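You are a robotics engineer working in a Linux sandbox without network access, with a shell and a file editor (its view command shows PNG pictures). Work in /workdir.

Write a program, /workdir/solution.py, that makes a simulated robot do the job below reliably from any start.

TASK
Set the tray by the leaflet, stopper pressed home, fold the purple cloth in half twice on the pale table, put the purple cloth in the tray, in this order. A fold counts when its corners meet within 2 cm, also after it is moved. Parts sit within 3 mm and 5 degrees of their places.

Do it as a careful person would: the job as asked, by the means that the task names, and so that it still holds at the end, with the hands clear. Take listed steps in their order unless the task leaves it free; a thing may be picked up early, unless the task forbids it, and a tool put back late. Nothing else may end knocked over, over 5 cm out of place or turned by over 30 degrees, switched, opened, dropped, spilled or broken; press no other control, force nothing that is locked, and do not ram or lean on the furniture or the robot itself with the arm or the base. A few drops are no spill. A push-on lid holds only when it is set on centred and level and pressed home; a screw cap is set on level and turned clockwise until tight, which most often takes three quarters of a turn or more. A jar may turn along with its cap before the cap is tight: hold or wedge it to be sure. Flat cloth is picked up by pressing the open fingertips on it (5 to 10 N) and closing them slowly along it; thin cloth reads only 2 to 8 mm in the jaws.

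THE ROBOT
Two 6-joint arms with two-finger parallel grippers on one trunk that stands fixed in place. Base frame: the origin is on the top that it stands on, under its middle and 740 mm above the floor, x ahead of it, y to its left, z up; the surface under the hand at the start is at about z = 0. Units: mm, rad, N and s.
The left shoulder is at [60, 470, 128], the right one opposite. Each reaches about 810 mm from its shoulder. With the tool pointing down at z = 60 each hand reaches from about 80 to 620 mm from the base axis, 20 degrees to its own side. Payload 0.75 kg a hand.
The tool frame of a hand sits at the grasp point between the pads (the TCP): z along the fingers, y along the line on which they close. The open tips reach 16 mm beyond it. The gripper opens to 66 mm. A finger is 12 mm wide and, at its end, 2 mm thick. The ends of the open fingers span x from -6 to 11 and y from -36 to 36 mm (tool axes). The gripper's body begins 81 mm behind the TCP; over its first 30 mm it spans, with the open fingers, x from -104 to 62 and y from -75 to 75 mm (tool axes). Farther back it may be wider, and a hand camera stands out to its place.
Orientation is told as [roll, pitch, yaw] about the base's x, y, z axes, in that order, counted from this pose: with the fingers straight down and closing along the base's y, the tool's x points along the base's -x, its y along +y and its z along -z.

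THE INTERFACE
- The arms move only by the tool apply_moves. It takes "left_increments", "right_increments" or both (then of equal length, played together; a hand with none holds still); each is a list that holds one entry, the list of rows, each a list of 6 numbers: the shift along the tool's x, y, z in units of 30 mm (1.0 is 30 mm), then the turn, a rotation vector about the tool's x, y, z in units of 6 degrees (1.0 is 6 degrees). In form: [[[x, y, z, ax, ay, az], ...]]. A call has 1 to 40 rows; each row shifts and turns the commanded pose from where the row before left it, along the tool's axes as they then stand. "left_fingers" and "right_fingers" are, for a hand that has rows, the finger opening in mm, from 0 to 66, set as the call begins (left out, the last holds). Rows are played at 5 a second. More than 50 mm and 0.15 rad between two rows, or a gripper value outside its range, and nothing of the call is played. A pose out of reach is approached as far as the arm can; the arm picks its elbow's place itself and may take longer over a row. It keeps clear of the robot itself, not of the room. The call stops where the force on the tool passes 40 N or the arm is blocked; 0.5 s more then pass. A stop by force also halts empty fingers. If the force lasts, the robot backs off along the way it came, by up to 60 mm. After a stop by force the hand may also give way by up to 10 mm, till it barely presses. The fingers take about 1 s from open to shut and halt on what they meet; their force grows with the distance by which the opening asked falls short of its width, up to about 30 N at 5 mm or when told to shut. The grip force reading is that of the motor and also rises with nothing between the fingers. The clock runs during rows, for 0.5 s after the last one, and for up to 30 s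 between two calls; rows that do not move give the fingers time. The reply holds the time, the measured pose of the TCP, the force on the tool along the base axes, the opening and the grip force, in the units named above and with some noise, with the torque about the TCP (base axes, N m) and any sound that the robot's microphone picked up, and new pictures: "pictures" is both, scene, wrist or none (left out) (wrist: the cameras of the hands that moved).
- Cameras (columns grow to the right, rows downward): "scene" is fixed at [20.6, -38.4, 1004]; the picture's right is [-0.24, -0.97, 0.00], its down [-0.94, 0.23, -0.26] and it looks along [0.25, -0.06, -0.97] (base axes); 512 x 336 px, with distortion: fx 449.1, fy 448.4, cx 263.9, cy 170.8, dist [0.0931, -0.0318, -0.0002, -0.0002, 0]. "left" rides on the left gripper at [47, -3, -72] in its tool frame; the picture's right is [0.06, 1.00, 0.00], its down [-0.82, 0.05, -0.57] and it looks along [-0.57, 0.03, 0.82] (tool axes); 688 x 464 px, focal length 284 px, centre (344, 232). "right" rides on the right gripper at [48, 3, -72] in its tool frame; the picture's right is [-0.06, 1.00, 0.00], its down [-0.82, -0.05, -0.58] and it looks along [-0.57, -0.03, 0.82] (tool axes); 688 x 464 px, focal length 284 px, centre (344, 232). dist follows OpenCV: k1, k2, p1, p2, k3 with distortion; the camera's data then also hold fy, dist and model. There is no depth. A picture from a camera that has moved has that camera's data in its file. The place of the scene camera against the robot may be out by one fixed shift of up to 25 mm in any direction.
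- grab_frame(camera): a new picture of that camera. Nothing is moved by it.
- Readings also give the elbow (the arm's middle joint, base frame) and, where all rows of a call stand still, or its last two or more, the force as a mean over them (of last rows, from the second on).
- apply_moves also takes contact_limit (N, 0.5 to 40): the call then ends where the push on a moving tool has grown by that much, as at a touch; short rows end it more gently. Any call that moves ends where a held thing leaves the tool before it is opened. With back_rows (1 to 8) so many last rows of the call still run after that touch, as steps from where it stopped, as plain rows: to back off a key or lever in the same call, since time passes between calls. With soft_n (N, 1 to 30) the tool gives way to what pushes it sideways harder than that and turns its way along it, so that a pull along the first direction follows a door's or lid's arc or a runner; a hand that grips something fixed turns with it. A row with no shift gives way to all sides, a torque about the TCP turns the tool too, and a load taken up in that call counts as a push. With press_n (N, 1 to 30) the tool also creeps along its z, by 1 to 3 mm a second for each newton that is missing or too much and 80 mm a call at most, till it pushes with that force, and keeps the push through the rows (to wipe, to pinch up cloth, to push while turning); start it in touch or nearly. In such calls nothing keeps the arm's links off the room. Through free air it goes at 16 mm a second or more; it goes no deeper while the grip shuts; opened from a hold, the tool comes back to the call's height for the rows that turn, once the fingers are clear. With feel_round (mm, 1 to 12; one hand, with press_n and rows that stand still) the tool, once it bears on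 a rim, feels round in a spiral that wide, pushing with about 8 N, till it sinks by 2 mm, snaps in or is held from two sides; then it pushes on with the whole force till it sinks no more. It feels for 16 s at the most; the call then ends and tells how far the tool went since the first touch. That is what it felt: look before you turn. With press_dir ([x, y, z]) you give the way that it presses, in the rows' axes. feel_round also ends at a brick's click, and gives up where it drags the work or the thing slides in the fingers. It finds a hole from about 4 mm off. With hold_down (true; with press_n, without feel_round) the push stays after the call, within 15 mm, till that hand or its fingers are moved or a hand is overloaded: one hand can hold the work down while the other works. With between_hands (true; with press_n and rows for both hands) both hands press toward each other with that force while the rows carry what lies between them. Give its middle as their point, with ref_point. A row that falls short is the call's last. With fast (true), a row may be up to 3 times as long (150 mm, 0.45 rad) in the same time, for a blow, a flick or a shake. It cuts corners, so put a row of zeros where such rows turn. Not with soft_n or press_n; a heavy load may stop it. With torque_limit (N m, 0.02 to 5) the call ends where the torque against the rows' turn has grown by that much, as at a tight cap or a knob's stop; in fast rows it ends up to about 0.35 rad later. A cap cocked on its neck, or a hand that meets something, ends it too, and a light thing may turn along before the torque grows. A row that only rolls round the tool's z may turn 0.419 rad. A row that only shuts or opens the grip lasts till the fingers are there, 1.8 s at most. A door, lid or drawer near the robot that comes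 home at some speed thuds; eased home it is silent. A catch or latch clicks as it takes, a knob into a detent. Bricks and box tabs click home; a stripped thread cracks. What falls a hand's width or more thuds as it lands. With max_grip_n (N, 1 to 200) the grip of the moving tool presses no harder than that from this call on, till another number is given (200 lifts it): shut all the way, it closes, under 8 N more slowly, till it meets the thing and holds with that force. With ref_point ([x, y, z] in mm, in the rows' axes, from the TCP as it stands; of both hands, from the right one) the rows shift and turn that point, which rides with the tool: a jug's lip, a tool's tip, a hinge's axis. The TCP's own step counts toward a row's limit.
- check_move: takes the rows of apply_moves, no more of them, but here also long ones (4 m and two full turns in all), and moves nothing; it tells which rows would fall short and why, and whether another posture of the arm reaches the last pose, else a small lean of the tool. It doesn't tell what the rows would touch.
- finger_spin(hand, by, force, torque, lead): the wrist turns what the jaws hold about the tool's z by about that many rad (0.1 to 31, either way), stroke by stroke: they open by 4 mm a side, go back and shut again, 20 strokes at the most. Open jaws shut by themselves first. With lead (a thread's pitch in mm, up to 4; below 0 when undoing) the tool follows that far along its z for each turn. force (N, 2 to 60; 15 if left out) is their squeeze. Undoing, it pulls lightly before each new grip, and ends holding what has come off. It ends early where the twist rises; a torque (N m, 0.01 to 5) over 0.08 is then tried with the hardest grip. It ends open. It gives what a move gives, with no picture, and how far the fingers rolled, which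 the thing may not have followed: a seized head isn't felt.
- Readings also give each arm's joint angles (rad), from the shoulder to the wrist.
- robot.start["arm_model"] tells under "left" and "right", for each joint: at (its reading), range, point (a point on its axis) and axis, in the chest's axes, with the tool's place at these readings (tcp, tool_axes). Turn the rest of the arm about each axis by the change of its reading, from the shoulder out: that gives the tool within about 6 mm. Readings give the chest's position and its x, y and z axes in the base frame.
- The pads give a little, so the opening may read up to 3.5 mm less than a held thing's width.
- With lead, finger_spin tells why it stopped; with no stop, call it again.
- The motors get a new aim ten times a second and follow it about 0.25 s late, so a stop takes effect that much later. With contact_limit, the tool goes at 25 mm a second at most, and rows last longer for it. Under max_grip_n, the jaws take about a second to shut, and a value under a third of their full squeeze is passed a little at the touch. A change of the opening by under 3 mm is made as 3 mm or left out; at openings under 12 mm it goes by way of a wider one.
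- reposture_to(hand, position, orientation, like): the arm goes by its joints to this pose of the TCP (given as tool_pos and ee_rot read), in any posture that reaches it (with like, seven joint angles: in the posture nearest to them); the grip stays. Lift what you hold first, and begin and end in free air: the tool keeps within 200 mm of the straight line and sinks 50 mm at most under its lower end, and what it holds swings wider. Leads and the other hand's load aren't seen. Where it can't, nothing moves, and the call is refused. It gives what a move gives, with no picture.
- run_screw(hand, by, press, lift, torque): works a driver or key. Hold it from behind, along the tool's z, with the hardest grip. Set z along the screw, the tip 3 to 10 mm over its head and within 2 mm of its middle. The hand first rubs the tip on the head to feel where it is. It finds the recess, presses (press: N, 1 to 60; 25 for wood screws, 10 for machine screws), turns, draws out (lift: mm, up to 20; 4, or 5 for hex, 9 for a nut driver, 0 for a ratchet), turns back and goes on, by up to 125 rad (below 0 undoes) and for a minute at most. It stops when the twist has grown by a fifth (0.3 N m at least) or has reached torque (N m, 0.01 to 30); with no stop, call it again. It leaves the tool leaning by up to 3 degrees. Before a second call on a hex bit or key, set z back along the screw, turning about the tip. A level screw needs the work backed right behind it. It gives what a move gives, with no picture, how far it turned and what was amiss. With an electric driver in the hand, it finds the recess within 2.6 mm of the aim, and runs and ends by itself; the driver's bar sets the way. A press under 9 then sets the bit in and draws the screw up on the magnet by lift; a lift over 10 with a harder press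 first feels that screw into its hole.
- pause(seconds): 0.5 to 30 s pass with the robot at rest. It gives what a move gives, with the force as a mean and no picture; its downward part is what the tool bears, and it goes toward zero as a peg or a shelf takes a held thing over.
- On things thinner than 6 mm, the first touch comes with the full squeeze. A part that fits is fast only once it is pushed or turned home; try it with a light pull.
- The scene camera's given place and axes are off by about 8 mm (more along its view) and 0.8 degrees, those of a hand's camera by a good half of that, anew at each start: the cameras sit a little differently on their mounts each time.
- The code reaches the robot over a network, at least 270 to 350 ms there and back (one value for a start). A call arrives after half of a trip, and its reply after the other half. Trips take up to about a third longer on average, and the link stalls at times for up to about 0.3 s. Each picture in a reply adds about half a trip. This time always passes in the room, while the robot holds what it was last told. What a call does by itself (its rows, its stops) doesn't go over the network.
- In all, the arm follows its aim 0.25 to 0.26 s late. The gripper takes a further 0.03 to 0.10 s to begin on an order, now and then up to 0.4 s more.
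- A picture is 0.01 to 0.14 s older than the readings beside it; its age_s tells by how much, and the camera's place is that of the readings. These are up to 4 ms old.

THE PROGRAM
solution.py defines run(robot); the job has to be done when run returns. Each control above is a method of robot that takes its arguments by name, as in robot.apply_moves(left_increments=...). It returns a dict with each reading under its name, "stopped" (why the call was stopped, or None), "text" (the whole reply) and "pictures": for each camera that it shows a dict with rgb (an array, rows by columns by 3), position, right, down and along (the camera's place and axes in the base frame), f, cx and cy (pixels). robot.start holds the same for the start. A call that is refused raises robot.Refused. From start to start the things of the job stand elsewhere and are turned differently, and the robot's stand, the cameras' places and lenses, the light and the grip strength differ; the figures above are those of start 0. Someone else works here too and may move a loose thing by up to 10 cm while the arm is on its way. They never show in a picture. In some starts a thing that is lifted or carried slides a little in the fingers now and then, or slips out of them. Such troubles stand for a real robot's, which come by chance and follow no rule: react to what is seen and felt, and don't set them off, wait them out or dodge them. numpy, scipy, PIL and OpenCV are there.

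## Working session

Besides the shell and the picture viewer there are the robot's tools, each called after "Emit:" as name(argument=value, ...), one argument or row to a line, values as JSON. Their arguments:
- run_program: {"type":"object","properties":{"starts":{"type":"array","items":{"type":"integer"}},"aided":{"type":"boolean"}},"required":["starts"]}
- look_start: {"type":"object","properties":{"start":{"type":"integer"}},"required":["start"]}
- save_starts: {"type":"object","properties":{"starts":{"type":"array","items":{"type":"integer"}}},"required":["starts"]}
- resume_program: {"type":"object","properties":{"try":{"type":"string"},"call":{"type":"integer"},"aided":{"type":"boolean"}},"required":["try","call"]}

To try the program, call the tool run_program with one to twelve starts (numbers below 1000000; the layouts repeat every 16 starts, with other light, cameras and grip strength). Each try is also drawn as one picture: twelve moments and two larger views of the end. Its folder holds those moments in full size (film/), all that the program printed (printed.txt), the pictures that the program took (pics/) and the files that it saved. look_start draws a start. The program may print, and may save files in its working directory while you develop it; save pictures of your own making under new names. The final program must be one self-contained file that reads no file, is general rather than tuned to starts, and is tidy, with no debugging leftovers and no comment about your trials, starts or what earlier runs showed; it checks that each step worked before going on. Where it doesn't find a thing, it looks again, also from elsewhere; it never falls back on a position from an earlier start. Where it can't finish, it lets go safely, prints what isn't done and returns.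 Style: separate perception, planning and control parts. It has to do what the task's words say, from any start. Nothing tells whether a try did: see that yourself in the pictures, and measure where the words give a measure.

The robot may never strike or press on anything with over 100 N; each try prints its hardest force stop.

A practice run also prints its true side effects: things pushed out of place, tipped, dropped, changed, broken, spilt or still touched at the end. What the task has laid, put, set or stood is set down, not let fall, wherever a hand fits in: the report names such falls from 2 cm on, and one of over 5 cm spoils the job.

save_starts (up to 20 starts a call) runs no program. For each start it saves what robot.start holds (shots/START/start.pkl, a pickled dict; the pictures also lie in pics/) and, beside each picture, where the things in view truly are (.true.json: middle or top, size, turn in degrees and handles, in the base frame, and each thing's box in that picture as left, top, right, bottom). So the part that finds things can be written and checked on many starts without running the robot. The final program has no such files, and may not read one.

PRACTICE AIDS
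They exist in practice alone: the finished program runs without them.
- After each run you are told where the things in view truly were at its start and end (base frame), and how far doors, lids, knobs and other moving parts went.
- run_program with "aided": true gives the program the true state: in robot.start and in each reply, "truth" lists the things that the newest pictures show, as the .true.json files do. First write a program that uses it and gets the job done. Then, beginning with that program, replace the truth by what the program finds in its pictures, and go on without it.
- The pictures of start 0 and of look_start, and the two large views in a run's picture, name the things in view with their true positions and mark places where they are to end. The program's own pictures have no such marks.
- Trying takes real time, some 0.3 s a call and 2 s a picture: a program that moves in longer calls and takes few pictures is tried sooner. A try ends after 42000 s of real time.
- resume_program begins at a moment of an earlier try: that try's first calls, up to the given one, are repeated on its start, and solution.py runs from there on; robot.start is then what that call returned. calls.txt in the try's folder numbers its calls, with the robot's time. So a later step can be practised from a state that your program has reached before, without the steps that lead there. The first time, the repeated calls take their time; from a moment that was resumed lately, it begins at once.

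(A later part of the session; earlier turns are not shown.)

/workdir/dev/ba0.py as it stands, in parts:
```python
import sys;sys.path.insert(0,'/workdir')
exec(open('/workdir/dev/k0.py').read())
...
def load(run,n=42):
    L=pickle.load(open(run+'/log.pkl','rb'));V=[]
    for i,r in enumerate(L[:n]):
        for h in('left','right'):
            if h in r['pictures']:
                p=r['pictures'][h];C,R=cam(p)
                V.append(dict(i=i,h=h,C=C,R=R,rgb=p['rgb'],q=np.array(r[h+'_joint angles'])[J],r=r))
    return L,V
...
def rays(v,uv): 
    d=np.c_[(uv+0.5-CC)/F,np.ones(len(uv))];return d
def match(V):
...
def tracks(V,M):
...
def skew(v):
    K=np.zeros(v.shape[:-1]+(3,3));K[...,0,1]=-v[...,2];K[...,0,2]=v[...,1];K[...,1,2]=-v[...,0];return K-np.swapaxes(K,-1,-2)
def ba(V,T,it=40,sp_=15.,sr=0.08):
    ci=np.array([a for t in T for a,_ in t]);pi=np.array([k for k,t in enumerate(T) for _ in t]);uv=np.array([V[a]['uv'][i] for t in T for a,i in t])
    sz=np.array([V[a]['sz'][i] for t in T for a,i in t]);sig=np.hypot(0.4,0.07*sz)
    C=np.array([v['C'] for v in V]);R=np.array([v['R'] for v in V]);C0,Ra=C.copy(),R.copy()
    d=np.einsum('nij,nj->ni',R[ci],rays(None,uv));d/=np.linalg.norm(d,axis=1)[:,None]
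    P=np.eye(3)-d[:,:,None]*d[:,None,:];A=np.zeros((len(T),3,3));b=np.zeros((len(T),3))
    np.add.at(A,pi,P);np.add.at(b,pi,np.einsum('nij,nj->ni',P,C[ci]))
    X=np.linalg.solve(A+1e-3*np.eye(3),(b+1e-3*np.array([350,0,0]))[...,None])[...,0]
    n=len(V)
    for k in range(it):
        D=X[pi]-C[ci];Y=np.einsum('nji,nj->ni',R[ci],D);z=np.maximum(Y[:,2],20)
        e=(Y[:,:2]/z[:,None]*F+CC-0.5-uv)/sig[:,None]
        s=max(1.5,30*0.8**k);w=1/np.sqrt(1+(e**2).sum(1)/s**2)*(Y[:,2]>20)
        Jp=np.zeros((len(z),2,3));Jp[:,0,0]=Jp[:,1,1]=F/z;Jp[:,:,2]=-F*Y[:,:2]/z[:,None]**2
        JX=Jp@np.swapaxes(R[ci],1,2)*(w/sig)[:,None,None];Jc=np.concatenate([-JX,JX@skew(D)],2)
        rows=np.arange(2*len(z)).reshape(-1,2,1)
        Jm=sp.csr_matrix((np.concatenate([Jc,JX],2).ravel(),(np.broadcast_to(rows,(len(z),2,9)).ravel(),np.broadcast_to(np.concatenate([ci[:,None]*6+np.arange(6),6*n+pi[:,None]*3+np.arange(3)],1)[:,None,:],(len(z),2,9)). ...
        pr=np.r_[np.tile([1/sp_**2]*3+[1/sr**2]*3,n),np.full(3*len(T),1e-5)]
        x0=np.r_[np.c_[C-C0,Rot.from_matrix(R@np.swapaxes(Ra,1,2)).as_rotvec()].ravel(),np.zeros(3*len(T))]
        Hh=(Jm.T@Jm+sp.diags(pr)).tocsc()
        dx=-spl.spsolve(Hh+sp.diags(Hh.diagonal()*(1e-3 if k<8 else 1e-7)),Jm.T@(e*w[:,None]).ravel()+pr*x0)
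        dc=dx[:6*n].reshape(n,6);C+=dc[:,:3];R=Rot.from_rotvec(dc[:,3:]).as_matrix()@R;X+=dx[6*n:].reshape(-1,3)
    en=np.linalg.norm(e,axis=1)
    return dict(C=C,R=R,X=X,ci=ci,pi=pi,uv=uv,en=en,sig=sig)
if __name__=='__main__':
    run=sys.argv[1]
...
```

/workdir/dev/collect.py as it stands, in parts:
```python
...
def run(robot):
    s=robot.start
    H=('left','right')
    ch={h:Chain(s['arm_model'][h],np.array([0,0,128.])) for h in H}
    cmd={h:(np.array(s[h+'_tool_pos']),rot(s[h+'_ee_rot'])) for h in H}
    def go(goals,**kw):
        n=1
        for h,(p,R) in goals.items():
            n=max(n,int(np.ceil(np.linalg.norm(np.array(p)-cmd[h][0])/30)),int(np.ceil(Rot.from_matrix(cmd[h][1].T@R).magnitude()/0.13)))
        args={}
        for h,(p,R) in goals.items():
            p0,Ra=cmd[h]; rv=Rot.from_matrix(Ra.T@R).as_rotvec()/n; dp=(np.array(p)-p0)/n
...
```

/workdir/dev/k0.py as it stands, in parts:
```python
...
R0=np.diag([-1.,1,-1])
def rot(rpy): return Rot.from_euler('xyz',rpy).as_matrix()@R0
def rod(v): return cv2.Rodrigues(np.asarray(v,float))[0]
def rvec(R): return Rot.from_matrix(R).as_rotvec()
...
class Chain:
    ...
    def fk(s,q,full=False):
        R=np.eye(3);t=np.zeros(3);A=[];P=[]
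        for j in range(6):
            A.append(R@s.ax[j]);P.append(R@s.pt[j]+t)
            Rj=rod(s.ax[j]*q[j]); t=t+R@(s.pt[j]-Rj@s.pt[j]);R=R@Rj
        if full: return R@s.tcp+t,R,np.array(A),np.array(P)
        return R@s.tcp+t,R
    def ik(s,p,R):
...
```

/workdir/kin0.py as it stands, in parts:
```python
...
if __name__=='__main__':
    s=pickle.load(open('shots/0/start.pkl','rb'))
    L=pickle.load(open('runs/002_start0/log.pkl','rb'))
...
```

```bash
cd /workdir; cat > dev/ba1.py <<'E'
import sys;sys.path.insert(0,'/workdir')
exec(open('/workdir/dev/ba0.py').read().split("if __name__")[0])
def bundle(C0,R0_,Jv,prior,ci,pi,uv,sig,it=25,vs=(0.5,0.002),X=None,s0=30,posefn=None):
    """per-view correction d = Jv theta + eps (d: shift of the centre, turn)"""
    n=len(C0);m=pi.max()+1;P=len(prior)
    Jfull=np.zeros((6*n,P+6*n));Jfull[:,:P]=Jv.reshape(6*n,P);Jfull[:,P:]=np.eye(6*n)
    pw=1/np.r_[prior,np.tile([vs[0]]*3+[vs[1]]*3,n)]**2
    th=np.zeros(P+6*n)
    def poses(th):
        if posefn is None:
            d=(Jfull@th).reshape(n,6);return C0+d[:,:3],Rot.from_rotvec(d[:,3:]).as_matrix()@R0_
        C,R=posefn(th[:P]);d=th[P:].reshape(n,6);return C+d[:,:3],Rot.from_rotvec(d[:,3:]).as_matrix()@R
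    C,R=poses(th)
    if X is None:
        d=np.einsum('nij,nj->ni',R[ci],rays(None,uv));d/=np.linalg.norm(d,axis=1)[:,None]
        Pm=np.eye(3)-d[:,:,None]*d[:,None,:];A=np.zeros((m,3,3));b=np.zeros((m,3))
        np.add.at(A,pi,Pm);np.add.at(b,pi,np.einsum('nij,nj->ni',Pm,C[ci]))
        X=np.linalg.solve(A+1e-3*np.eye(3),(b+1e-3*np.array([350,0,0]))[...,None])[...,0]
    X=X.copy()
    for k in range(it):
        D=X[pi]-C[ci];Y=np.einsum('nji,nj->ni',R[ci],D);z=np.maximum(Y[:,2],20)
        e=(Y[:,:2]/z[:,None]*F+CC-0.5-uv)/sig[:,None]
        s=max(1.5,s0*0.7**k);w=1/np.sqrt(1+(e**2).sum(1)/s**2)*(Y[:,2]>20)
        Jp=np.zeros((len(z),2,3));Jp[:,0,0]=Jp[:,1,1]=F/z;Jp[:,:,2]=-F*Y[:,:2]/z[:,None]**2
        JX=Jp@np.swapaxes(R[ci],1,2)*(w/sig)[:,None,None];Jc=np.concatenate([-JX,JX@skew(D)],2);ew=e*w[:,None]
        U=np.zeros((n,6,6));np.add.at(U,ci,np.swapaxes(Jc,1,2)@Jc)
        Vv=np.zeros((m,3,3));np.add.at(Vv,pi,np.swapaxes(JX,1,2)@JX);Vv+=1e-4*np.eye(3)
        gc=np.zeros((n,6));np.add.at(gc,ci,np.einsum('nij,ni->nj',Jc,ew));gx=np.zeros((m,3));np.add.at(gx,pi,np.einsum('nij,ni->nj',JX,ew))
        W=np.zeros((m,n,6,3));W[pi,ci]=np.swapaxes(Jc,1,2)@JX;W=W.reshape(m,6*n,3)
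        Vi=np.linalg.inv(Vv);WV=W@Vi
        Wf=W.transpose(1,0,2).reshape(6*n,-1);WVf=WV.transpose(1,0,2).reshape(6*n,-1)
        S=-WVf@Wf.T
        for a in range(n): S[6*a:6*a+6,6*a:6*a+6]+=U[a]
        g=gc.ravel()-WVf@gx.ravel()
        Hh=Jfull.T@S@Jfull+np.diag(pw)
        dth=-np.linalg.solve(Hh,Jfull.T@g+pw*th);th+=dth
        dc=Jfull@dth;X-=np.einsum('nij,nj->ni',Vi,gx+(dc@Wf).reshape(m,3))
        C,R=poses(th)
    en=np.linalg.norm(e,axis=1)
    cost=(2.25*np.log1p(en**2/2.25)).sum()+(pw*th**2).sum()
    return dict(th=th[:P],eps=th[P:].reshape(n,6),C=C,R=R,X=X,en=en,cost=cost,sd=np.sqrt(np.diag(np.linalg.inv(Hh))[:P]))
def terms(ch,v,kinds):
    q=v['q'];p,Rt,A,Pt=ch.fk(q,True);C=v['C'];cols=[];pr=[];nm=[]
    tw=lambda a,o:np.r_[np.cross(a,C-o),a]
    g=np.array([0,0,-1.])
    for k in kinds:
        if k=='cam':
            for i in range(3): cols.append(np.r_[Rt[:,i],0,0,0]);pr.append(3);nm.append('ct%d'%i)
            for i in range(3): cols.append(np.r_[0,0,0,Rt[:,i]]);pr.append(0.01);nm.append('cr%d'%i)
        if k=='off':
            for j in range(6): cols.append(tw(A[j],Pt[j]));pr.append(0.05 if j<5 else 0.02);nm.append('q%d'%j)
        if k=='sag':
            ms=[(Pt[2],2,0.8),(Pt[4],4,0.6),(p-100*Rt[:,2],6,0.8)]
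            for j in range(1,5):
                t=sum(np.cross(o-Pt[j],g*m_)@A[j] for o,jj,m_ in ms if jj>j)/1000
                cols.append(tw(A[j],Pt[j])*t);pr.append(0.05 if j<3 else 0.2);nm.append('g%d'%j)
        if k=='play':
            qc=ch.ik(*v['r']['cmd'][v['h']]) if 'cmd' in v['r'] else q
            for j in range(6): cols.append(tw(A[j],Pt[j])*np.tanh((qc[j]-q[j])/0.002));pr.append(0.01);nm.append('b%d'%j)
        if k=='gplay':
            for j in (3,4):
                t=np.cross(p-100*Rt[:,2]-Pt[j],g)@A[j]
                cols.append(tw(A[j],Pt[j])*np.tanh(t/3));pr.append(0.01);nm.append('gb%d'%j)
        if k=='gain':
            for j in range(6): cols.append(tw(A[j],Pt[j])*(q[j]-[0.7,0,1.6,0,1.6,0.5][j]));pr.append(0.03);nm.append('k%d'%j)
        if k=='tcprot':
            for i,a in enumerate([A[0],A[1],np.cross(A[0],A[1])]): cols.append(tw(a,p));pr.append(0.05);nm.append('tr%d'%i)
        if k=='geo':
            R=np.eye(3)
            for j in range(6):
                for i in range(3):
                    cols.append(np.r_[R[:,i],0,0,0]);pr.append(3);nm.append('t%d%d'%(j,i))
                    if not ch.ax[j][i]: cols.append(tw(R[:,i],Pt[j]));pr.append(0.02);nm.append('r%d%d'%(j,i))
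                R=R@rod(ch.ax[j]*q[j])
    return np.array(cols).T,np.array(pr),nm
def fit(V,B,chs,kinds,vs=(0.5,0.002),show=True):
    Js=[]
    for v in V:
        Jm,pr,nm=terms(chs[v['h']],v,kinds);Z=0*Jm
        Js.append(np.c_[Jm,Z] if v['h']=='left' else np.c_[Z,Jm])
    ok=B['en']<4;cnt=np.bincount(B['pi'][ok],minlength=len(B['X']));ok&=cnt[B['pi']]>=4
    u,pi=np.unique(B['pi'][ok],return_inverse=True)
    r=bundle(np.array([v['C'] for v in V]),np.array([v['R'] for v in V]),np.array(Js),np.r_[pr,pr],B['ci'][ok],pi,B['uv'][ok],B['sig'][ok],X=B['X'][u],it=14,vs=vs)
    print(kinds,'cost',round(r['cost']),'eps',r['eps'][:,:3].std(0).round(2),np.degrees(r['eps'][:,3:].std(0)).round(3))
    if show:
        for a in (0,1):
            print('   ',' '.join(f"{n}={(t if n[:2]=='ct' or (n[0]=='t' and n[1]!='r') else np.degrees(t)):.2f}({(s if n[:2]=='ct' or (n[0]=='t' and n[1]!='r') else np.degrees(s)):.2f})" for n,t,s in zip(nm,r['th'].reshape(2,-1)[a],r['sd'].reshape(2,-1)[a])))
    return r
if __name__=='__main__':
    run=sys.argv[1]
    V,T,B=pickle.load(open(run+'/ba.pkl','rb'))
    s=pickle.load(open('shots/0/start.pkl','rb'))
    chs={h:Chain(s['arm_model'][h],np.array([0,0,128.])) for h in('left','right')}
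    for k in sys.argv[2:]:
        fit(V,B,chs,k.split(','),show='geo' not in k)
E
time python3 dev/ba1.py runs/003_start3 cam,off cam,off,sag cam,off,play cam,off,gplay cam,off,gain cam,off,tcprot cam,off,geo cam,off,geo,sag,play,gain,gplay,tcprot
```

```text
['cam', 'off'] cost 7769 eps [0.21 0.21 0.22] [0.049 0.03  0.041]
    ct0=-0.33(0.28) ct1=0.08(0.47) ct2=0.77(0.52) cr0=0.31(0.05) cr1=-0.17(0.05) cr2=-0.01(0.51) q0=-0.76(0.04) q1=0.02(0.07) q2=-0.40(0.11) q3=2.77(0.05) q4=0.26(0.10) q5=0.05(0.51)
    ct0=0.50(0.23) ct1=1.59(0.46) ct2=1.71(0.49) cr0=0.45(0.04) cr1=-0.53(0.04) cr2=-0.10(0.51) q0=1.45(0.05) q1=0.27(0.08) q2=-0.06(0.11) q3=-4.87(0.05) q4=0.13(0.09) q5=-0.19(0.51)
['cam', 'off', 'sag'] cost 7761 eps [0.2  0.21 0.21] [0.047 0.031 0.041]
    ct0=-0.29(0.29) ct1=0.09(0.48) ct2=0.84(0.64) cr0=0.30(0.05) cr1=-0.18(0.05) cr2=-0.01(0.51) q0=-0.77(0.05) q1=0.05(0.13) q2=-0.21(0.51) q3=2.79(0.05) q4=0.22(0.10) q5=0.05(0.51) g1=0.01(0.08) g2=-0.39(1.22) g3=0.75(2.09) g4=-1.19(2.07)
    ct0=0.43(0.24) ct1=1.57(0.46) ct2=2.47(0.66) cr0=0.44(0.04) cr1=-0.51(0.04) cr2=-0.10(0.51) q0=1.45(0.05) q1=0.27(0.12) q2=-0.85(0.53) q3=-4.87(0.05) q4=0.11(0.10) q5=-0.19(0.51) g1=-0.02(0.11) g2=1.91(1.28) g3=3.28(1.77) g4=0.47(2.41)
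['cam', 'off', 'play'] cost 7767 eps [0.21 0.21 0.22] [0.047 0.032 0.04 ]
    ct0=-0.30(0.28) ct1=0.07(0.48) ct2=0.72(0.53) cr0=0.31(0.05) cr1=-0.18(0.05) cr2=-0.01(0.51) q0=-0.78(0.05) q1=0.03(0.07) q2=-0.40(0.11) q3=2.77(0.05) q4=0.27(0.10) q5=0.04(0.51) b0=0.01(0.02) b1=-0.00(0.01) b2=-0.00(0.02) b3=0.01(0.02) b4=0.01(0.02) b5=-0.00(0.03)
    ct0=0.46(0.23) ct1=1.59(0.46) ct2=1.78(0.52) cr0=0.44(0.04) cr1=-0.52(0.04) cr2=-0.10(0.51) q0=1.46(0.05) q1=0.28(0.08) q2=-0.08(0.11) q3=-4.88(0.05) q4=0.10(0.10) q5=-0.18(0.51) b0=0.02(0.02) b1=-0.00(0.02) b2=0.00(0.02) b3=-0.03(0.03) b4=0.01(0.03) b5=0.00(0.04)
['cam', 'off', 'gplay'] cost 7765 eps [0.21 0.21 0.22] [0.048 0.029 0.041]
    ct0=-0.31(0.28) ct1=0.09(0.47) ct2=0.75(0.57) cr0=0.30(0.05) cr1=-0.18(0.05) cr2=-0.01(0.51) q0=-0.76(0.05) q1=0.05(0.07) q2=-0.40(0.11) q3=2.78(0.05) q4=0.24(0.10) q5=0.05(0.51) gb3=0.01(0.03) gb4=-0.02(0.03)
    ct0=0.46(0.23) ct1=1.57(0.46) ct2=2.18(0.59) cr0=0.45(0.04) cr1=-0.52(0.04) cr2=-0.10(0.51) q0=1.45(0.05) q1=0.25(0.08) q2=-0.07(0.11) q3=-4.87(0.05) q4=0.15(0.10) q5=-0.19(0.51) gb3=0.04(0.03) gb4=0.02(0.03)
['cam', 'off', 'gain'] cost 7759 eps [0.2  0.21 0.22] [0.047 0.031 0.034]
    ct0=-0.24(0.30) ct1=0.11(0.48) ct2=0.86(0.64) cr0=0.31(0.05) cr1=-0.18(0.05) cr2=-0.01(0.51) q0=-0.77(0.06) q1=0.04(0.11) q2=-0.43(0.13) q3=2.78(0.06) q4=0.30(0.13) q5=0.05(0.51) k0=-0.01(0.10) k1=0.07(0.10) k2=0.06(0.08) k3=-0.06(0.16) k4=0.02(0.13) k5=0.02(0.05)
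    ct0=0.70(0.25) ct1=1.57(0.46) ct2=2.22(0.61) cr0=0.46(0.04) cr1=-0.55(0.04) cr2=-0.09(0.51) q0=1.44(0.06) q1=0.32(0.10) q2=-0.17(0.14) q3=-4.86(0.05) q4=0.19(0.10) q5=-0.18(0.51) k0=-0.00(0.08) k1=-0.02(0.11) k2=0.04(0.09) k3=-0.21(0.13) k4=0.04(0.13) k5=0.08(0.03)
['cam', 'off', 'tcprot'] cost 7765 eps [0.22 0.21 0.22] [0.047 0.031 0.04 ]
    ct0=-0.19(0.29) ct1=0.05(0.48) ct2=1.02(0.55) cr0=0.31(0.05) cr1=-0.21(0.05) cr2=-0.03(0.51) q0=-0.76(0.06) q1=0.01(0.07) q2=-0.44(0.11) q3=2.71(0.09) q4=0.15(0.12) q5=0.13(0.52) tr0=0.13(0.14) tr1=0.21(0.12) tr2=-0.12(0.11)
    ct0=0.47(0.23) ct1=1.59(0.46) ct2=1.65(0.51) cr0=0.45(0.04) cr1=-0.52(0.04) cr2=-0.09(0.51) q0=1.43(0.07) q1=0.29(0.09) q2=-0.07(0.12) q3=-4.92(0.10) q4=0.17(0.11) q5=-0.17(0.52) tr0=0.01(0.15) tr1=-0.03(0.13) tr2=-0.07(0.11)
['cam', 'off', 'geo'] cost 7734 eps [0.18 0.19 0.19] [0.041 0.028 0.035]
['cam', 'off', 'geo', 'sag', 'play', 'gain', 'gplay', 'tcprot'] cost 7720 eps [0.17 0.19 0.19] [0.038 0.028 0.028]
real	0m5.106s
user	0m9.681s
sys	0m0.182s
```

```bash
cd /workdir; cat > dev/t1.py <<'E'
exec(open('/workdir/dev/ba1.py').read().split("if __name__")[0])
s=pickle.load(open('shots/0/start.pkl','rb'))
chs={h:Chain(s['arm_model'][h],np.array([0,0,128.])) for h in('left','right')}
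for run in ('runs/003_start0','runs/003_start14'):
    L,V=load(run,24);M=match(V);T=tracks(V,M)
    ci=np.array([a for t in T for a,_ in t]);pi=np.array([k for k,t in enumerate(T) for _ in t]);uv=np.array([V[a]['uv'][i] for t in T for a,i in t])
    sig=np.hypot(0.4,0.07*np.array([V[a]['sz'][i] for t in T for a,i in t]))
    Js=[]
    for v in V:
        Jm,pr,nm=terms(chs[v['h']],v,['cam','off']);Z=0*Jm
        Js.append(np.c_[Jm,Z] if v['h']=='left' else np.c_[Z,Jm])
    r=bundle(np.array([v['C'] for v in V]),np.array([v['R'] for v in V]),np.array(Js),np.r_[pr,pr],ci,pi,uv,sig)
    B=dict(r,ci=ci,pi=pi,uv=uv,sig=sig);print(len(T),(r['en']<3).mean())
    r=fit(V,B,chs,['cam','off'])
    X=r['X'];t=X[(abs(X[:,2])<6)&(X[:,0]<700)];print(len(X),len(t),np.histogram(t[:,2],np.arange(-6,7))[0])
np.set_printoptions(linewidth=200,suppress=True)
for run in ('runs/003_start0','runs/003_start3','runs/003_start14'):
  L=pickle.load(open(run+'/log.pkl','rb'))
  for h in('left','right'):
    qc=np.array([chs[h].ik(*r['cmd'][h]) for r in L[1:42]]);q=np.array([r[h+'_joint angles'] for r in L[1:42]])[:,J]
    lag=(qc-q)[1:]*1000;dq=np.diff(qc,axis=0)
    print(h,[f"{np.median(lag[dq[:,j]>0.1,j]):.1f}/{np.median(lag[dq[:,j]<-0.1,j]):.1f}({lag[dq[:,j]>0.1,j].std():.1f})" for j in range(6)])
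    # stiffness from force reading
    tau=[]
    for r,qq in zip(L[2:42],q[1:]):
        p,R,A,P=chs[h].fk(qq,True);Jm=np.c_[np.cross(A,(p-P)/1000),A]
        tau.append(Jm@np.r_[r[h+'_mean force'],r[h+'_ft_torque']])
    tau=np.array(tau)
    print('    ',[np.polyfit(lag[:,j]/1000,tau[:,j],1).round(2).tolist() for j in range(6)])
E
python3 dev/t1.py
```

```text
Traceback (most recent call last):
  File "/workdir/dev/t1.py", line 1, in <module>
    exec(open('/workdir/dev/ba1.py').read().split("if __name__")[0])
    ~~~~^^^^^^^^^^^^^^^^^^^^^^^^^^^^^^^^^^^^^^^^^^^^^^^^^^^^^^^^^^^^
  File "<string>", line 2
    exec(open('/workdir/dev/ba0.py').read().split("
                                                  ^
SyntaxError: unterminated string literal (detected at line 2)
```

```bash
cd /workdir; sed -i "1s/.*/exec(open('\/workdir\/dev\/ba1.py').read().rsplit('if __name__',1)[0])/" dev/t1.py; python3 dev/t1.py
```

```text
1348 0.7891014975041597
['cam', 'off'] cost 3900 eps [0.15 0.14 0.18] [0.028 0.032 0.022]
    ct0=4.32(0.39) ct1=1.46(0.53) ct2=2.42(0.78) cr0=0.37(0.07) cr1=-0.05(0.07) cr2=0.08(0.51) q0=0.03(0.06) q1=-0.02(0.09) q2=0.11(0.14) q3=0.12(0.07) q4=0.01(0.14) q5=-0.48(0.51)
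    ct0=-0.11(0.32) ct1=2.89(0.50) ct2=-4.11(0.69) cr0=-0.47(0.06) cr1=0.18(0.05) cr2=-0.29(0.51) q0=0.19(0.07) q1=-0.16(0.10) q2=0.18(0.16) q3=-0.81(0.07) q4=0.13(0.14) q5=-0.79(0.51)
682 146 [ 2  1  7  7 11 12 18 25 16 12 16 19]
1392 0.8014686598478888
['cam', 'off'] cost 4399 eps [0.23 0.22 0.2 ] [0.049 0.033 0.037]
    ct0=-1.84(0.37) ct1=3.66(0.53) ct2=7.05(0.77) cr0=-0.31(0.07) cr1=-0.16(0.07) cr2=0.45(0.51) q0=-0.42(0.06) q1=-0.39(0.09) q2=0.64(0.14) q3=0.84(0.07) q4=1.14(0.13) q5=-2.22(0.51)
    ct0=4.48(0.29) ct1=1.00(0.49) ct2=-6.67(0.65) cr0=0.05(0.05) cr1=-0.18(0.05) cr2=-0.16(0.51) q0=-1.05(0.07) q1=-0.39(0.10) q2=-0.09(0.15) q3=3.42(0.06) q4=1.41(0.14) q5=-0.59(0.51)
742 121 [ 3  2  0  3  1  4  9 25 24 28  9 13]
left ['3.2/3.5(3.8)', '15.5/-6.4(7.4)', '2.0/-11.6(4.3)', '-0.6/-2.0(4.5)', '4.4/-1.9(8.0)', '5.8/2.4(5.0)']
     [[-5.1, 0.05], [17.61, 0.42], [-118.45, -0.09], [-4.06, -0.02], [-39.01, 0.26], [-1.39, 0.0]]
right ['-0.1/1.0(4.9)', '14.4/-5.5(5.1)', '3.0/-14.5(4.0)', '4.3/-2.8(6.2)', '9.4/-1.8(5.1)', '8.8/1.3(6.2)']
     [[2.91, -0.06], [16.25, 0.19], [-186.86, -0.58], [-7.13, 0.01], [10.25, 0.06], [-0.59, -0.0]]
left ['4.8/3.5(3.2)', '15.4/-8.8(3.4)', '4.5/-10.5(2.5)', '-0.7/-1.0(3.2)', '3.6/-1.0(4.0)', '4.4/0.2(3.2)']
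     [[-11.16, 0.06], [19.86, 0.47], [-243.99, -0.42], [-3.38, -0.03], [-20.56, 0.26], [-2.98, 0.01]]
right ['2.5/4.7(4.4)', '15.1/-5.4(4.1)', '2.0/-15.8(3.8)', '1.8/-6.6(6.5)', '8.1/4.3(3.7)', '11.5/8.2(5.6)']
     [[6.08, -0.05], [17.2, 0.21], [-234.43, -1.22], [-6.77, 0.02], [-17.71, 0.24], [-0.66, 0.0]]
left ['7.0/3.5(3.6)', '16.6/-9.3(6.5)', '1.9/-13.0(3.6)', '-0.8/-2.5(4.5)', '4.8/-2.7(5.9)', '10.1/1.6(3.7)']
     [[-17.8, 0.12], [8.68, 0.43], [-144.25, -0.34], [-8.21, -0.04], [2.88, 0.17], [-1.13, 0.01]]
right ['0.6/2.5(4.4)', '16.9/-5.3(3.2)', '1.2/-13.4(4.8)', '2.0/-5.8(5.3)', '6.2/2.8(3.7)', '7.3/4.2(5.2)']
     [[3.36, -0.05], [10.2, 0.21], [-220.94, -1.23], [-6.19, -0.01], [9.64, 0.05], [-0.16, -0.0]]
```

```bash
cd /workdir; cat > dev/t2.py <<'E'
exec(open('/workdir/dev/k0.py').read())
from scipy.optimize import least_squares
s=pickle.load(open('shots/0/start.pkl','rb'))
chs={h:Chain(s['arm_model'][h],np.array([0,0,128.])) for h in('left','right')}
np.set_printoptions(linewidth=200,suppress=True,precision=1)
for run in ('runs/003_start0','runs/003_start3','runs/003_start14'):
  L=pickle.load(open(run+'/log.pkl','rb'))
  for h in('left','right'):
    ch=chs[h];p0=np.array(L[0][h+'_tool_pos'])
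    q=np.array([r[h+'_joint angles'] for r in L[1:42]])[:,J]
    tau=[]
    for r,qq in zip(L[1:42],q):
        p,R,A,P=ch.fk(qq,True);Jm=np.c_[np.cross(A,(p-P)/1000),A]
        tau.append(Jm@np.r_[r[h+'_mean force'],r[h+'_ft_torque']])
    tau=np.array(tau)
    def lagf(x):
        D=rod(x[3:6]/1000)
        qc=np.array([ch.ik(p0+x[:3]+D@(r['cmd'][h][0]-p0),D@r['cmd'][h][1]) for r in L[1:42]])
        qb=np.array([ch.ik(p0+x[:3]+D@(r['cmd'][h][0]*.95+.05*b['cmd'][h][0]-p0),D@r['cmd'][h][1]@rod(.05*rvec(r['cmd'][h][1].T@b['cmd'][h][1]))) for b,r in zip(L[1:41],L[2:42])])
        return (qc-q)[1:]*1000,np.tanh((qc[1:]-qb)/0.002)
    def f(x):
        lag,d=lagf(x);return (lag-d*x[6:12]-np.r_[0,x[12:14],0,0,0]).ravel()
    o=least_squares(f,np.zeros(14),loss='soft_l1');print(h,o.x,o.fun.reshape(-1,6).std(0),np.array(L[0][h+'_ee_rot'])*1000)
    lag,d=lagf(o.x)
    print('    ',[(np.polyfit(lag[:,j]/1000,tau[1:,j],1).round(2).tolist(),np.corrcoef(lag[:,j],tau[1:,j])[0,1].round(2).item()) for j in range(6)])
    if run[-1]=='3' and h=='right':
        for k in range(14): print(lag[k],d[k],tau[k+1]*10)
E
python3 dev/t2.py
```

```text
left [  0.6   1.1  13.1 -21.8 -15.    0.4   2.1  11.9   8.6   2.9   5.    3.7 -15.2 -10.5] [2.8 7.6 6.2 2.4 4.4 3. ] [14.  9.  0.]
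     [([-6.74, 0.03], -0.1), ([24.8, 0.85], 0.41), ([-195.2, -1.86], -0.81), ([-4.79, -0.02], -0.18), ([54.17, 0.18], 0.22), ([-1.4, -0.0], -0.26)]
right [ -0.6  -0.1   5.9   9.9 -15.3   5.4   2.4   9.8   7.    2.6   4.8   3.4  -9.7  -3.4] [4.  5.5 4.3 2.5 4.2 5.4] [-7. 10.  0.]
     [([-8.69, -0.06], -0.18), ([15.76, 0.4], 0.49), ([-208.44, -0.67], -0.85), ([-21.95, 0.01], -0.45), ([27.12, 0.11], 0.16), ([-1.15, -0.01], -0.3)]
left [  0.8   1.1   8.6 -16.2 -10.8   1.6   2.5  12.4   9.1   2.7   3.7   3.8 -12.3  -6.4] [2.4 7.4 3.5 2.4 2.7 2.6] [14. 10. -2.]
     [([-13.04, 0.02], -0.17), ([22.56, 0.78], 0.42), ([-253.19, -1.48], -0.92), ([-1.13, -0.02], -0.04), ([108.15, 0.2], 0.29), ([-3.35, 0.0], -0.53)]
right [ -1.7  -1.5   5.3  13.1 -13.6   5.4   1.9   9.9   7.3   2.7   3.2   3.9  -8.8  -6.1] [2.4 5.7 3.2 2.6 2.9 4.2] [-9. 11.  2.]
     [([-4.97, -0.02], -0.06), ([16.91, 0.42], 0.42), ([-259.84, -1.45], -0.92), ([-23.01, 0.05], -0.51), ([40.89, 0.15], 0.15), ([-1.96, -0.0], -0.42)]
[ -1.7  -2.  -11.6   0.7  -7.7  -5.9] [-1.   1.  -0.9  0.1 -1.  -1. ] [ 1.2  3.8 21.1  0.4 13.7  0.3]
[ -3.4 -27.6   6.7  -1.7   0.8  -4.6] [-0.7 -1.   1.   0.6  1.   1. ] [  1.    0.8 -21.8   0.3 -13.8  -0.2]
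[  2.9  -0.6 -10.   -5.6  -5.7  -2.2] [ 0.8  1.  -1.  -1.  -1.   1. ] [-2.5  5.1 23.1  0.1 12.9 -0.4]
[ -0.1 -22.    3.2   1.2  -0.   -2.1] [ 1.  -1.   0.9  0.9  1.   1. ] [ -1.2  -2.2 -20.6  -1.1 -11.1  -0.1]
[ 3.5 -4.9 -9.6  3.7  2.8 -4.9] [ 1.  1. -1.  1.  1. -1.] [ 6.1  7.1 27.1 -3.  16.5  0. ]
[ -1.1 -24.3   4.1   0.6   0.5  -5.5] [-1.  -1.   1.  -0.7  1.  -1. ] [ -2.5  -0.7 -19.9   4.2 -13.3   0.3]
[ -0.5 -20.9   5.3   0.5  -6.7 -11.6] [ 0.8 -1.   1.  -1.  -1.  -1. ] [ -1.3  -1.9 -22.4   0.  -10.7   0.2]
[ -2.5   4.7 -12.9   4.4  -2.2  -2.3] [-1.   1.  -1.   1.  -0.4  1. ] [ 1.7  5.6 24.2 -0.9 12.3 -0.2]
[ -2.1 -24.9  -8.2  -0.5  -9.6  -3.6] [-1.  -0.9 -1.   0.4 -1.  -1. ] [ 2.7 13.7 13.   3.   1.  -0.4]
[  3.4 -14.2 -12.8   0.4  -4.2   6.7] [ 1.   0.8 -1.   1.   0.   1. ] [-0.7  9.6 15.6 -0.8  1.4 -0.4]
[-1.4  0.7 -9.9 -5.6  1.3  8. ] [-1.  1. -1. -1.  1.  1.] [-3.3  3.4 23.2  3.2 10.4  0. ]
[ -2.6 -18.5   2.5   2.8  -6.8  -3. ] [-1.   0.7  1.   1.  -1.  -1. ] [  0.8  -1.9 -22.8   0.1 -11.5  -0.1]
[ -4.6 -12.6   3.6   2.    3.   -8.1] [ 1.  -1.   1.  -0.2  1.  -1. ] [ -0.6  -3.6 -21.4   0.3 -12.8   0.4]
[  2.3   3.6 -11.3  -2.5  -5.8   3.8] [ 1.  1. -1. -1. -1.  1.] [-3.5  6.8 25.5  0.3 13.7 -0. ]
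left [  0.9   1.    9.3 -19.3 -10.6   0.3   3.   13.5   8.7   3.4   5.2   4.9 -11.5  -9.9] [2.3 8.2 4.5 2.4 3.6 3.5] [11.  9.  0.]
     [([-25.05, 0.03], -0.31), ([11.98, 0.58], 0.27), ([-211.32, -2.01], -0.88), ([-3.11, -0.02], -0.12), ([105.94, 0.11], 0.44), ([-0.82, 0.0], -0.18)]
right [ -2.3  -1.1   6.1  12.2 -15.1   4.4   2.7  10.    6.9   2.6   2.3   3.8 -11.8  -3.5] [3.  6.  3.3 2.3 3.3 4. ] [-9.  5.  0.]
     [([-12.54, -0.03], -0.22), ([9.65, 0.38], 0.36), ([-230.27, -0.75], -0.88), ([-21.01, 0.01], -0.47), ([22.84, 0.09], 0.09), ([-1.56, -0.0], -0.42)]
```

```bash
cd /workdir
cat > dev/t3.py <<'E'
exec(open('/workdir/dev/k0.py').read())
from scipy.optimize import least_squares
s=pickle.load(open('shots/0/start.pkl','rb'))
chs={h:Chain(s['arm_model'][h],np.array([0,0,128.])) for h in('left','right')}
np.set_printoptions(linewidth=200,suppress=True,precision=1)
for run in ('runs/003_start0','runs/003_start3','runs/003_start14'):
  L=pickle.load(open(run+'/log.pkl','rb'))
  for h in('left','right'):
    ch=chs[h];p0=np.array(L[0][h+'_tool_pos'])
    q=np.array([r[h+'_joint angles'] for r in L[1:42]])[:,J]
    arm=[]
    for qq in q[1:]:
        p,R,A,P=ch.fk(qq,True);u=np.cross(A[1],[0,0,1.]);e,w,t=(P[2]-P[1])@u,(P[4]-P[2])@u,(p-P[4])@u
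        arm.append([(e*2.2+w*1.3+t*.35)/1000,(w*1.3+t*.35)/1000,t*.35/1000])
    arm=np.array(arm)
    def lagf(x):
        D=rod(x[3:6]/1000)@R0@rot(L[0][h+'_ee_rot']).T
        qc=np.array([ch.ik(p0+x[:3]+D@(r['cmd'][h][0]-p0),D@r['cmd'][h][1]) for r in L[1:42]])
        qb=np.array([ch.ik(p0+x[:3]+D@(r['cmd'][h][0]*.8+.2*b['cmd'][h][0]-p0),D@r['cmd'][h][1]@rod(.2*rvec(r['cmd'][h][1].T@b['cmd'][h][1]))) for b,r in zip(L[1:41],L[2:42])])
        return (qc-q)[1:]*1000,(qc[1:]-qb)
    def f(x):
        lag,d=lagf(x);fr=np.tile(x[6:12],(len(d),1));fr[:,1]+=x[14]*arm[:,0];fr[:,2]+=x[15]*arm[:,1]
        g=0*fr;g[:,1]=x[12]*arm[:,0];g[:,2]=x[13]*arm[:,1];g[:,4]=x[16]*arm[:,2]
        return np.r_[((lag-np.sign(d)*fr-g)*(abs(d)>[.004,.01,.01,.005,.006,.006])).ravel(),x[3:6]*3]
    o=least_squares(f,np.zeros(17),loss='soft_l1');print(h,o.x[:6],o.x[6:12],o.x[12:],o.fun[:-3].reshape(-1,6).std(0))
E
python3 dev/t3.py
```

```text
left [ 0.8  0.7  9.8 -2.8 -2.1  0.1] [  1.7   8.3 -40.3   2.2   4.4   3.3] [-18.3 -25.1  10.5 128.2 -30. ] [2.9 3.7 5.8 2.4 4.2 3.2]
right [-0.2 -0.1  4.7  0.6 -3.   5. ] [2.  8.7 1.6 2.3 4.3 3.4] [ -20.8  -11.    10.6   14.3 -168.3] [4.1 4.2 4.2 2.8 4.1 5.6]
left [ 0.9  1.1  7.6 -0.5  0.3 -0.3] [2.4 9.1 5.5 2.5 3.6 3.6] [-21.6 -16.8  11.1   8.9 -23.7] [2.4 1.4 3.1 2.3 2.5 2.6]
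right [-1.6 -1.6  4.4  2.4 -0.7  7.3] [ 1.8  7.5 42.2  2.5  2.4  3.7] [-26.1 -11.9  15.2 -91.6 -61.7] [2.4 3.4 2.8 2.8 3.  4.3]
left [ 0.9  1.   8.6 -7.1 -0.6  0.2] [  2.8   9.8 -24.6   3.2   4.7   5. ] [-20.  -25.5  10.2  87.8 -78.5] [2.3 2.8 4.1 2.3 3.3 3.4]
right [-2.  -1.   5.   1.6 -7.6  4.4] [ 2.3  9.1 22.6  2.3  1.7  3.8] [-30.8  -8.2  15.2 -41.2 -92.7] [3.1 3.6 3.3 2.6 3.3 4.2]
```

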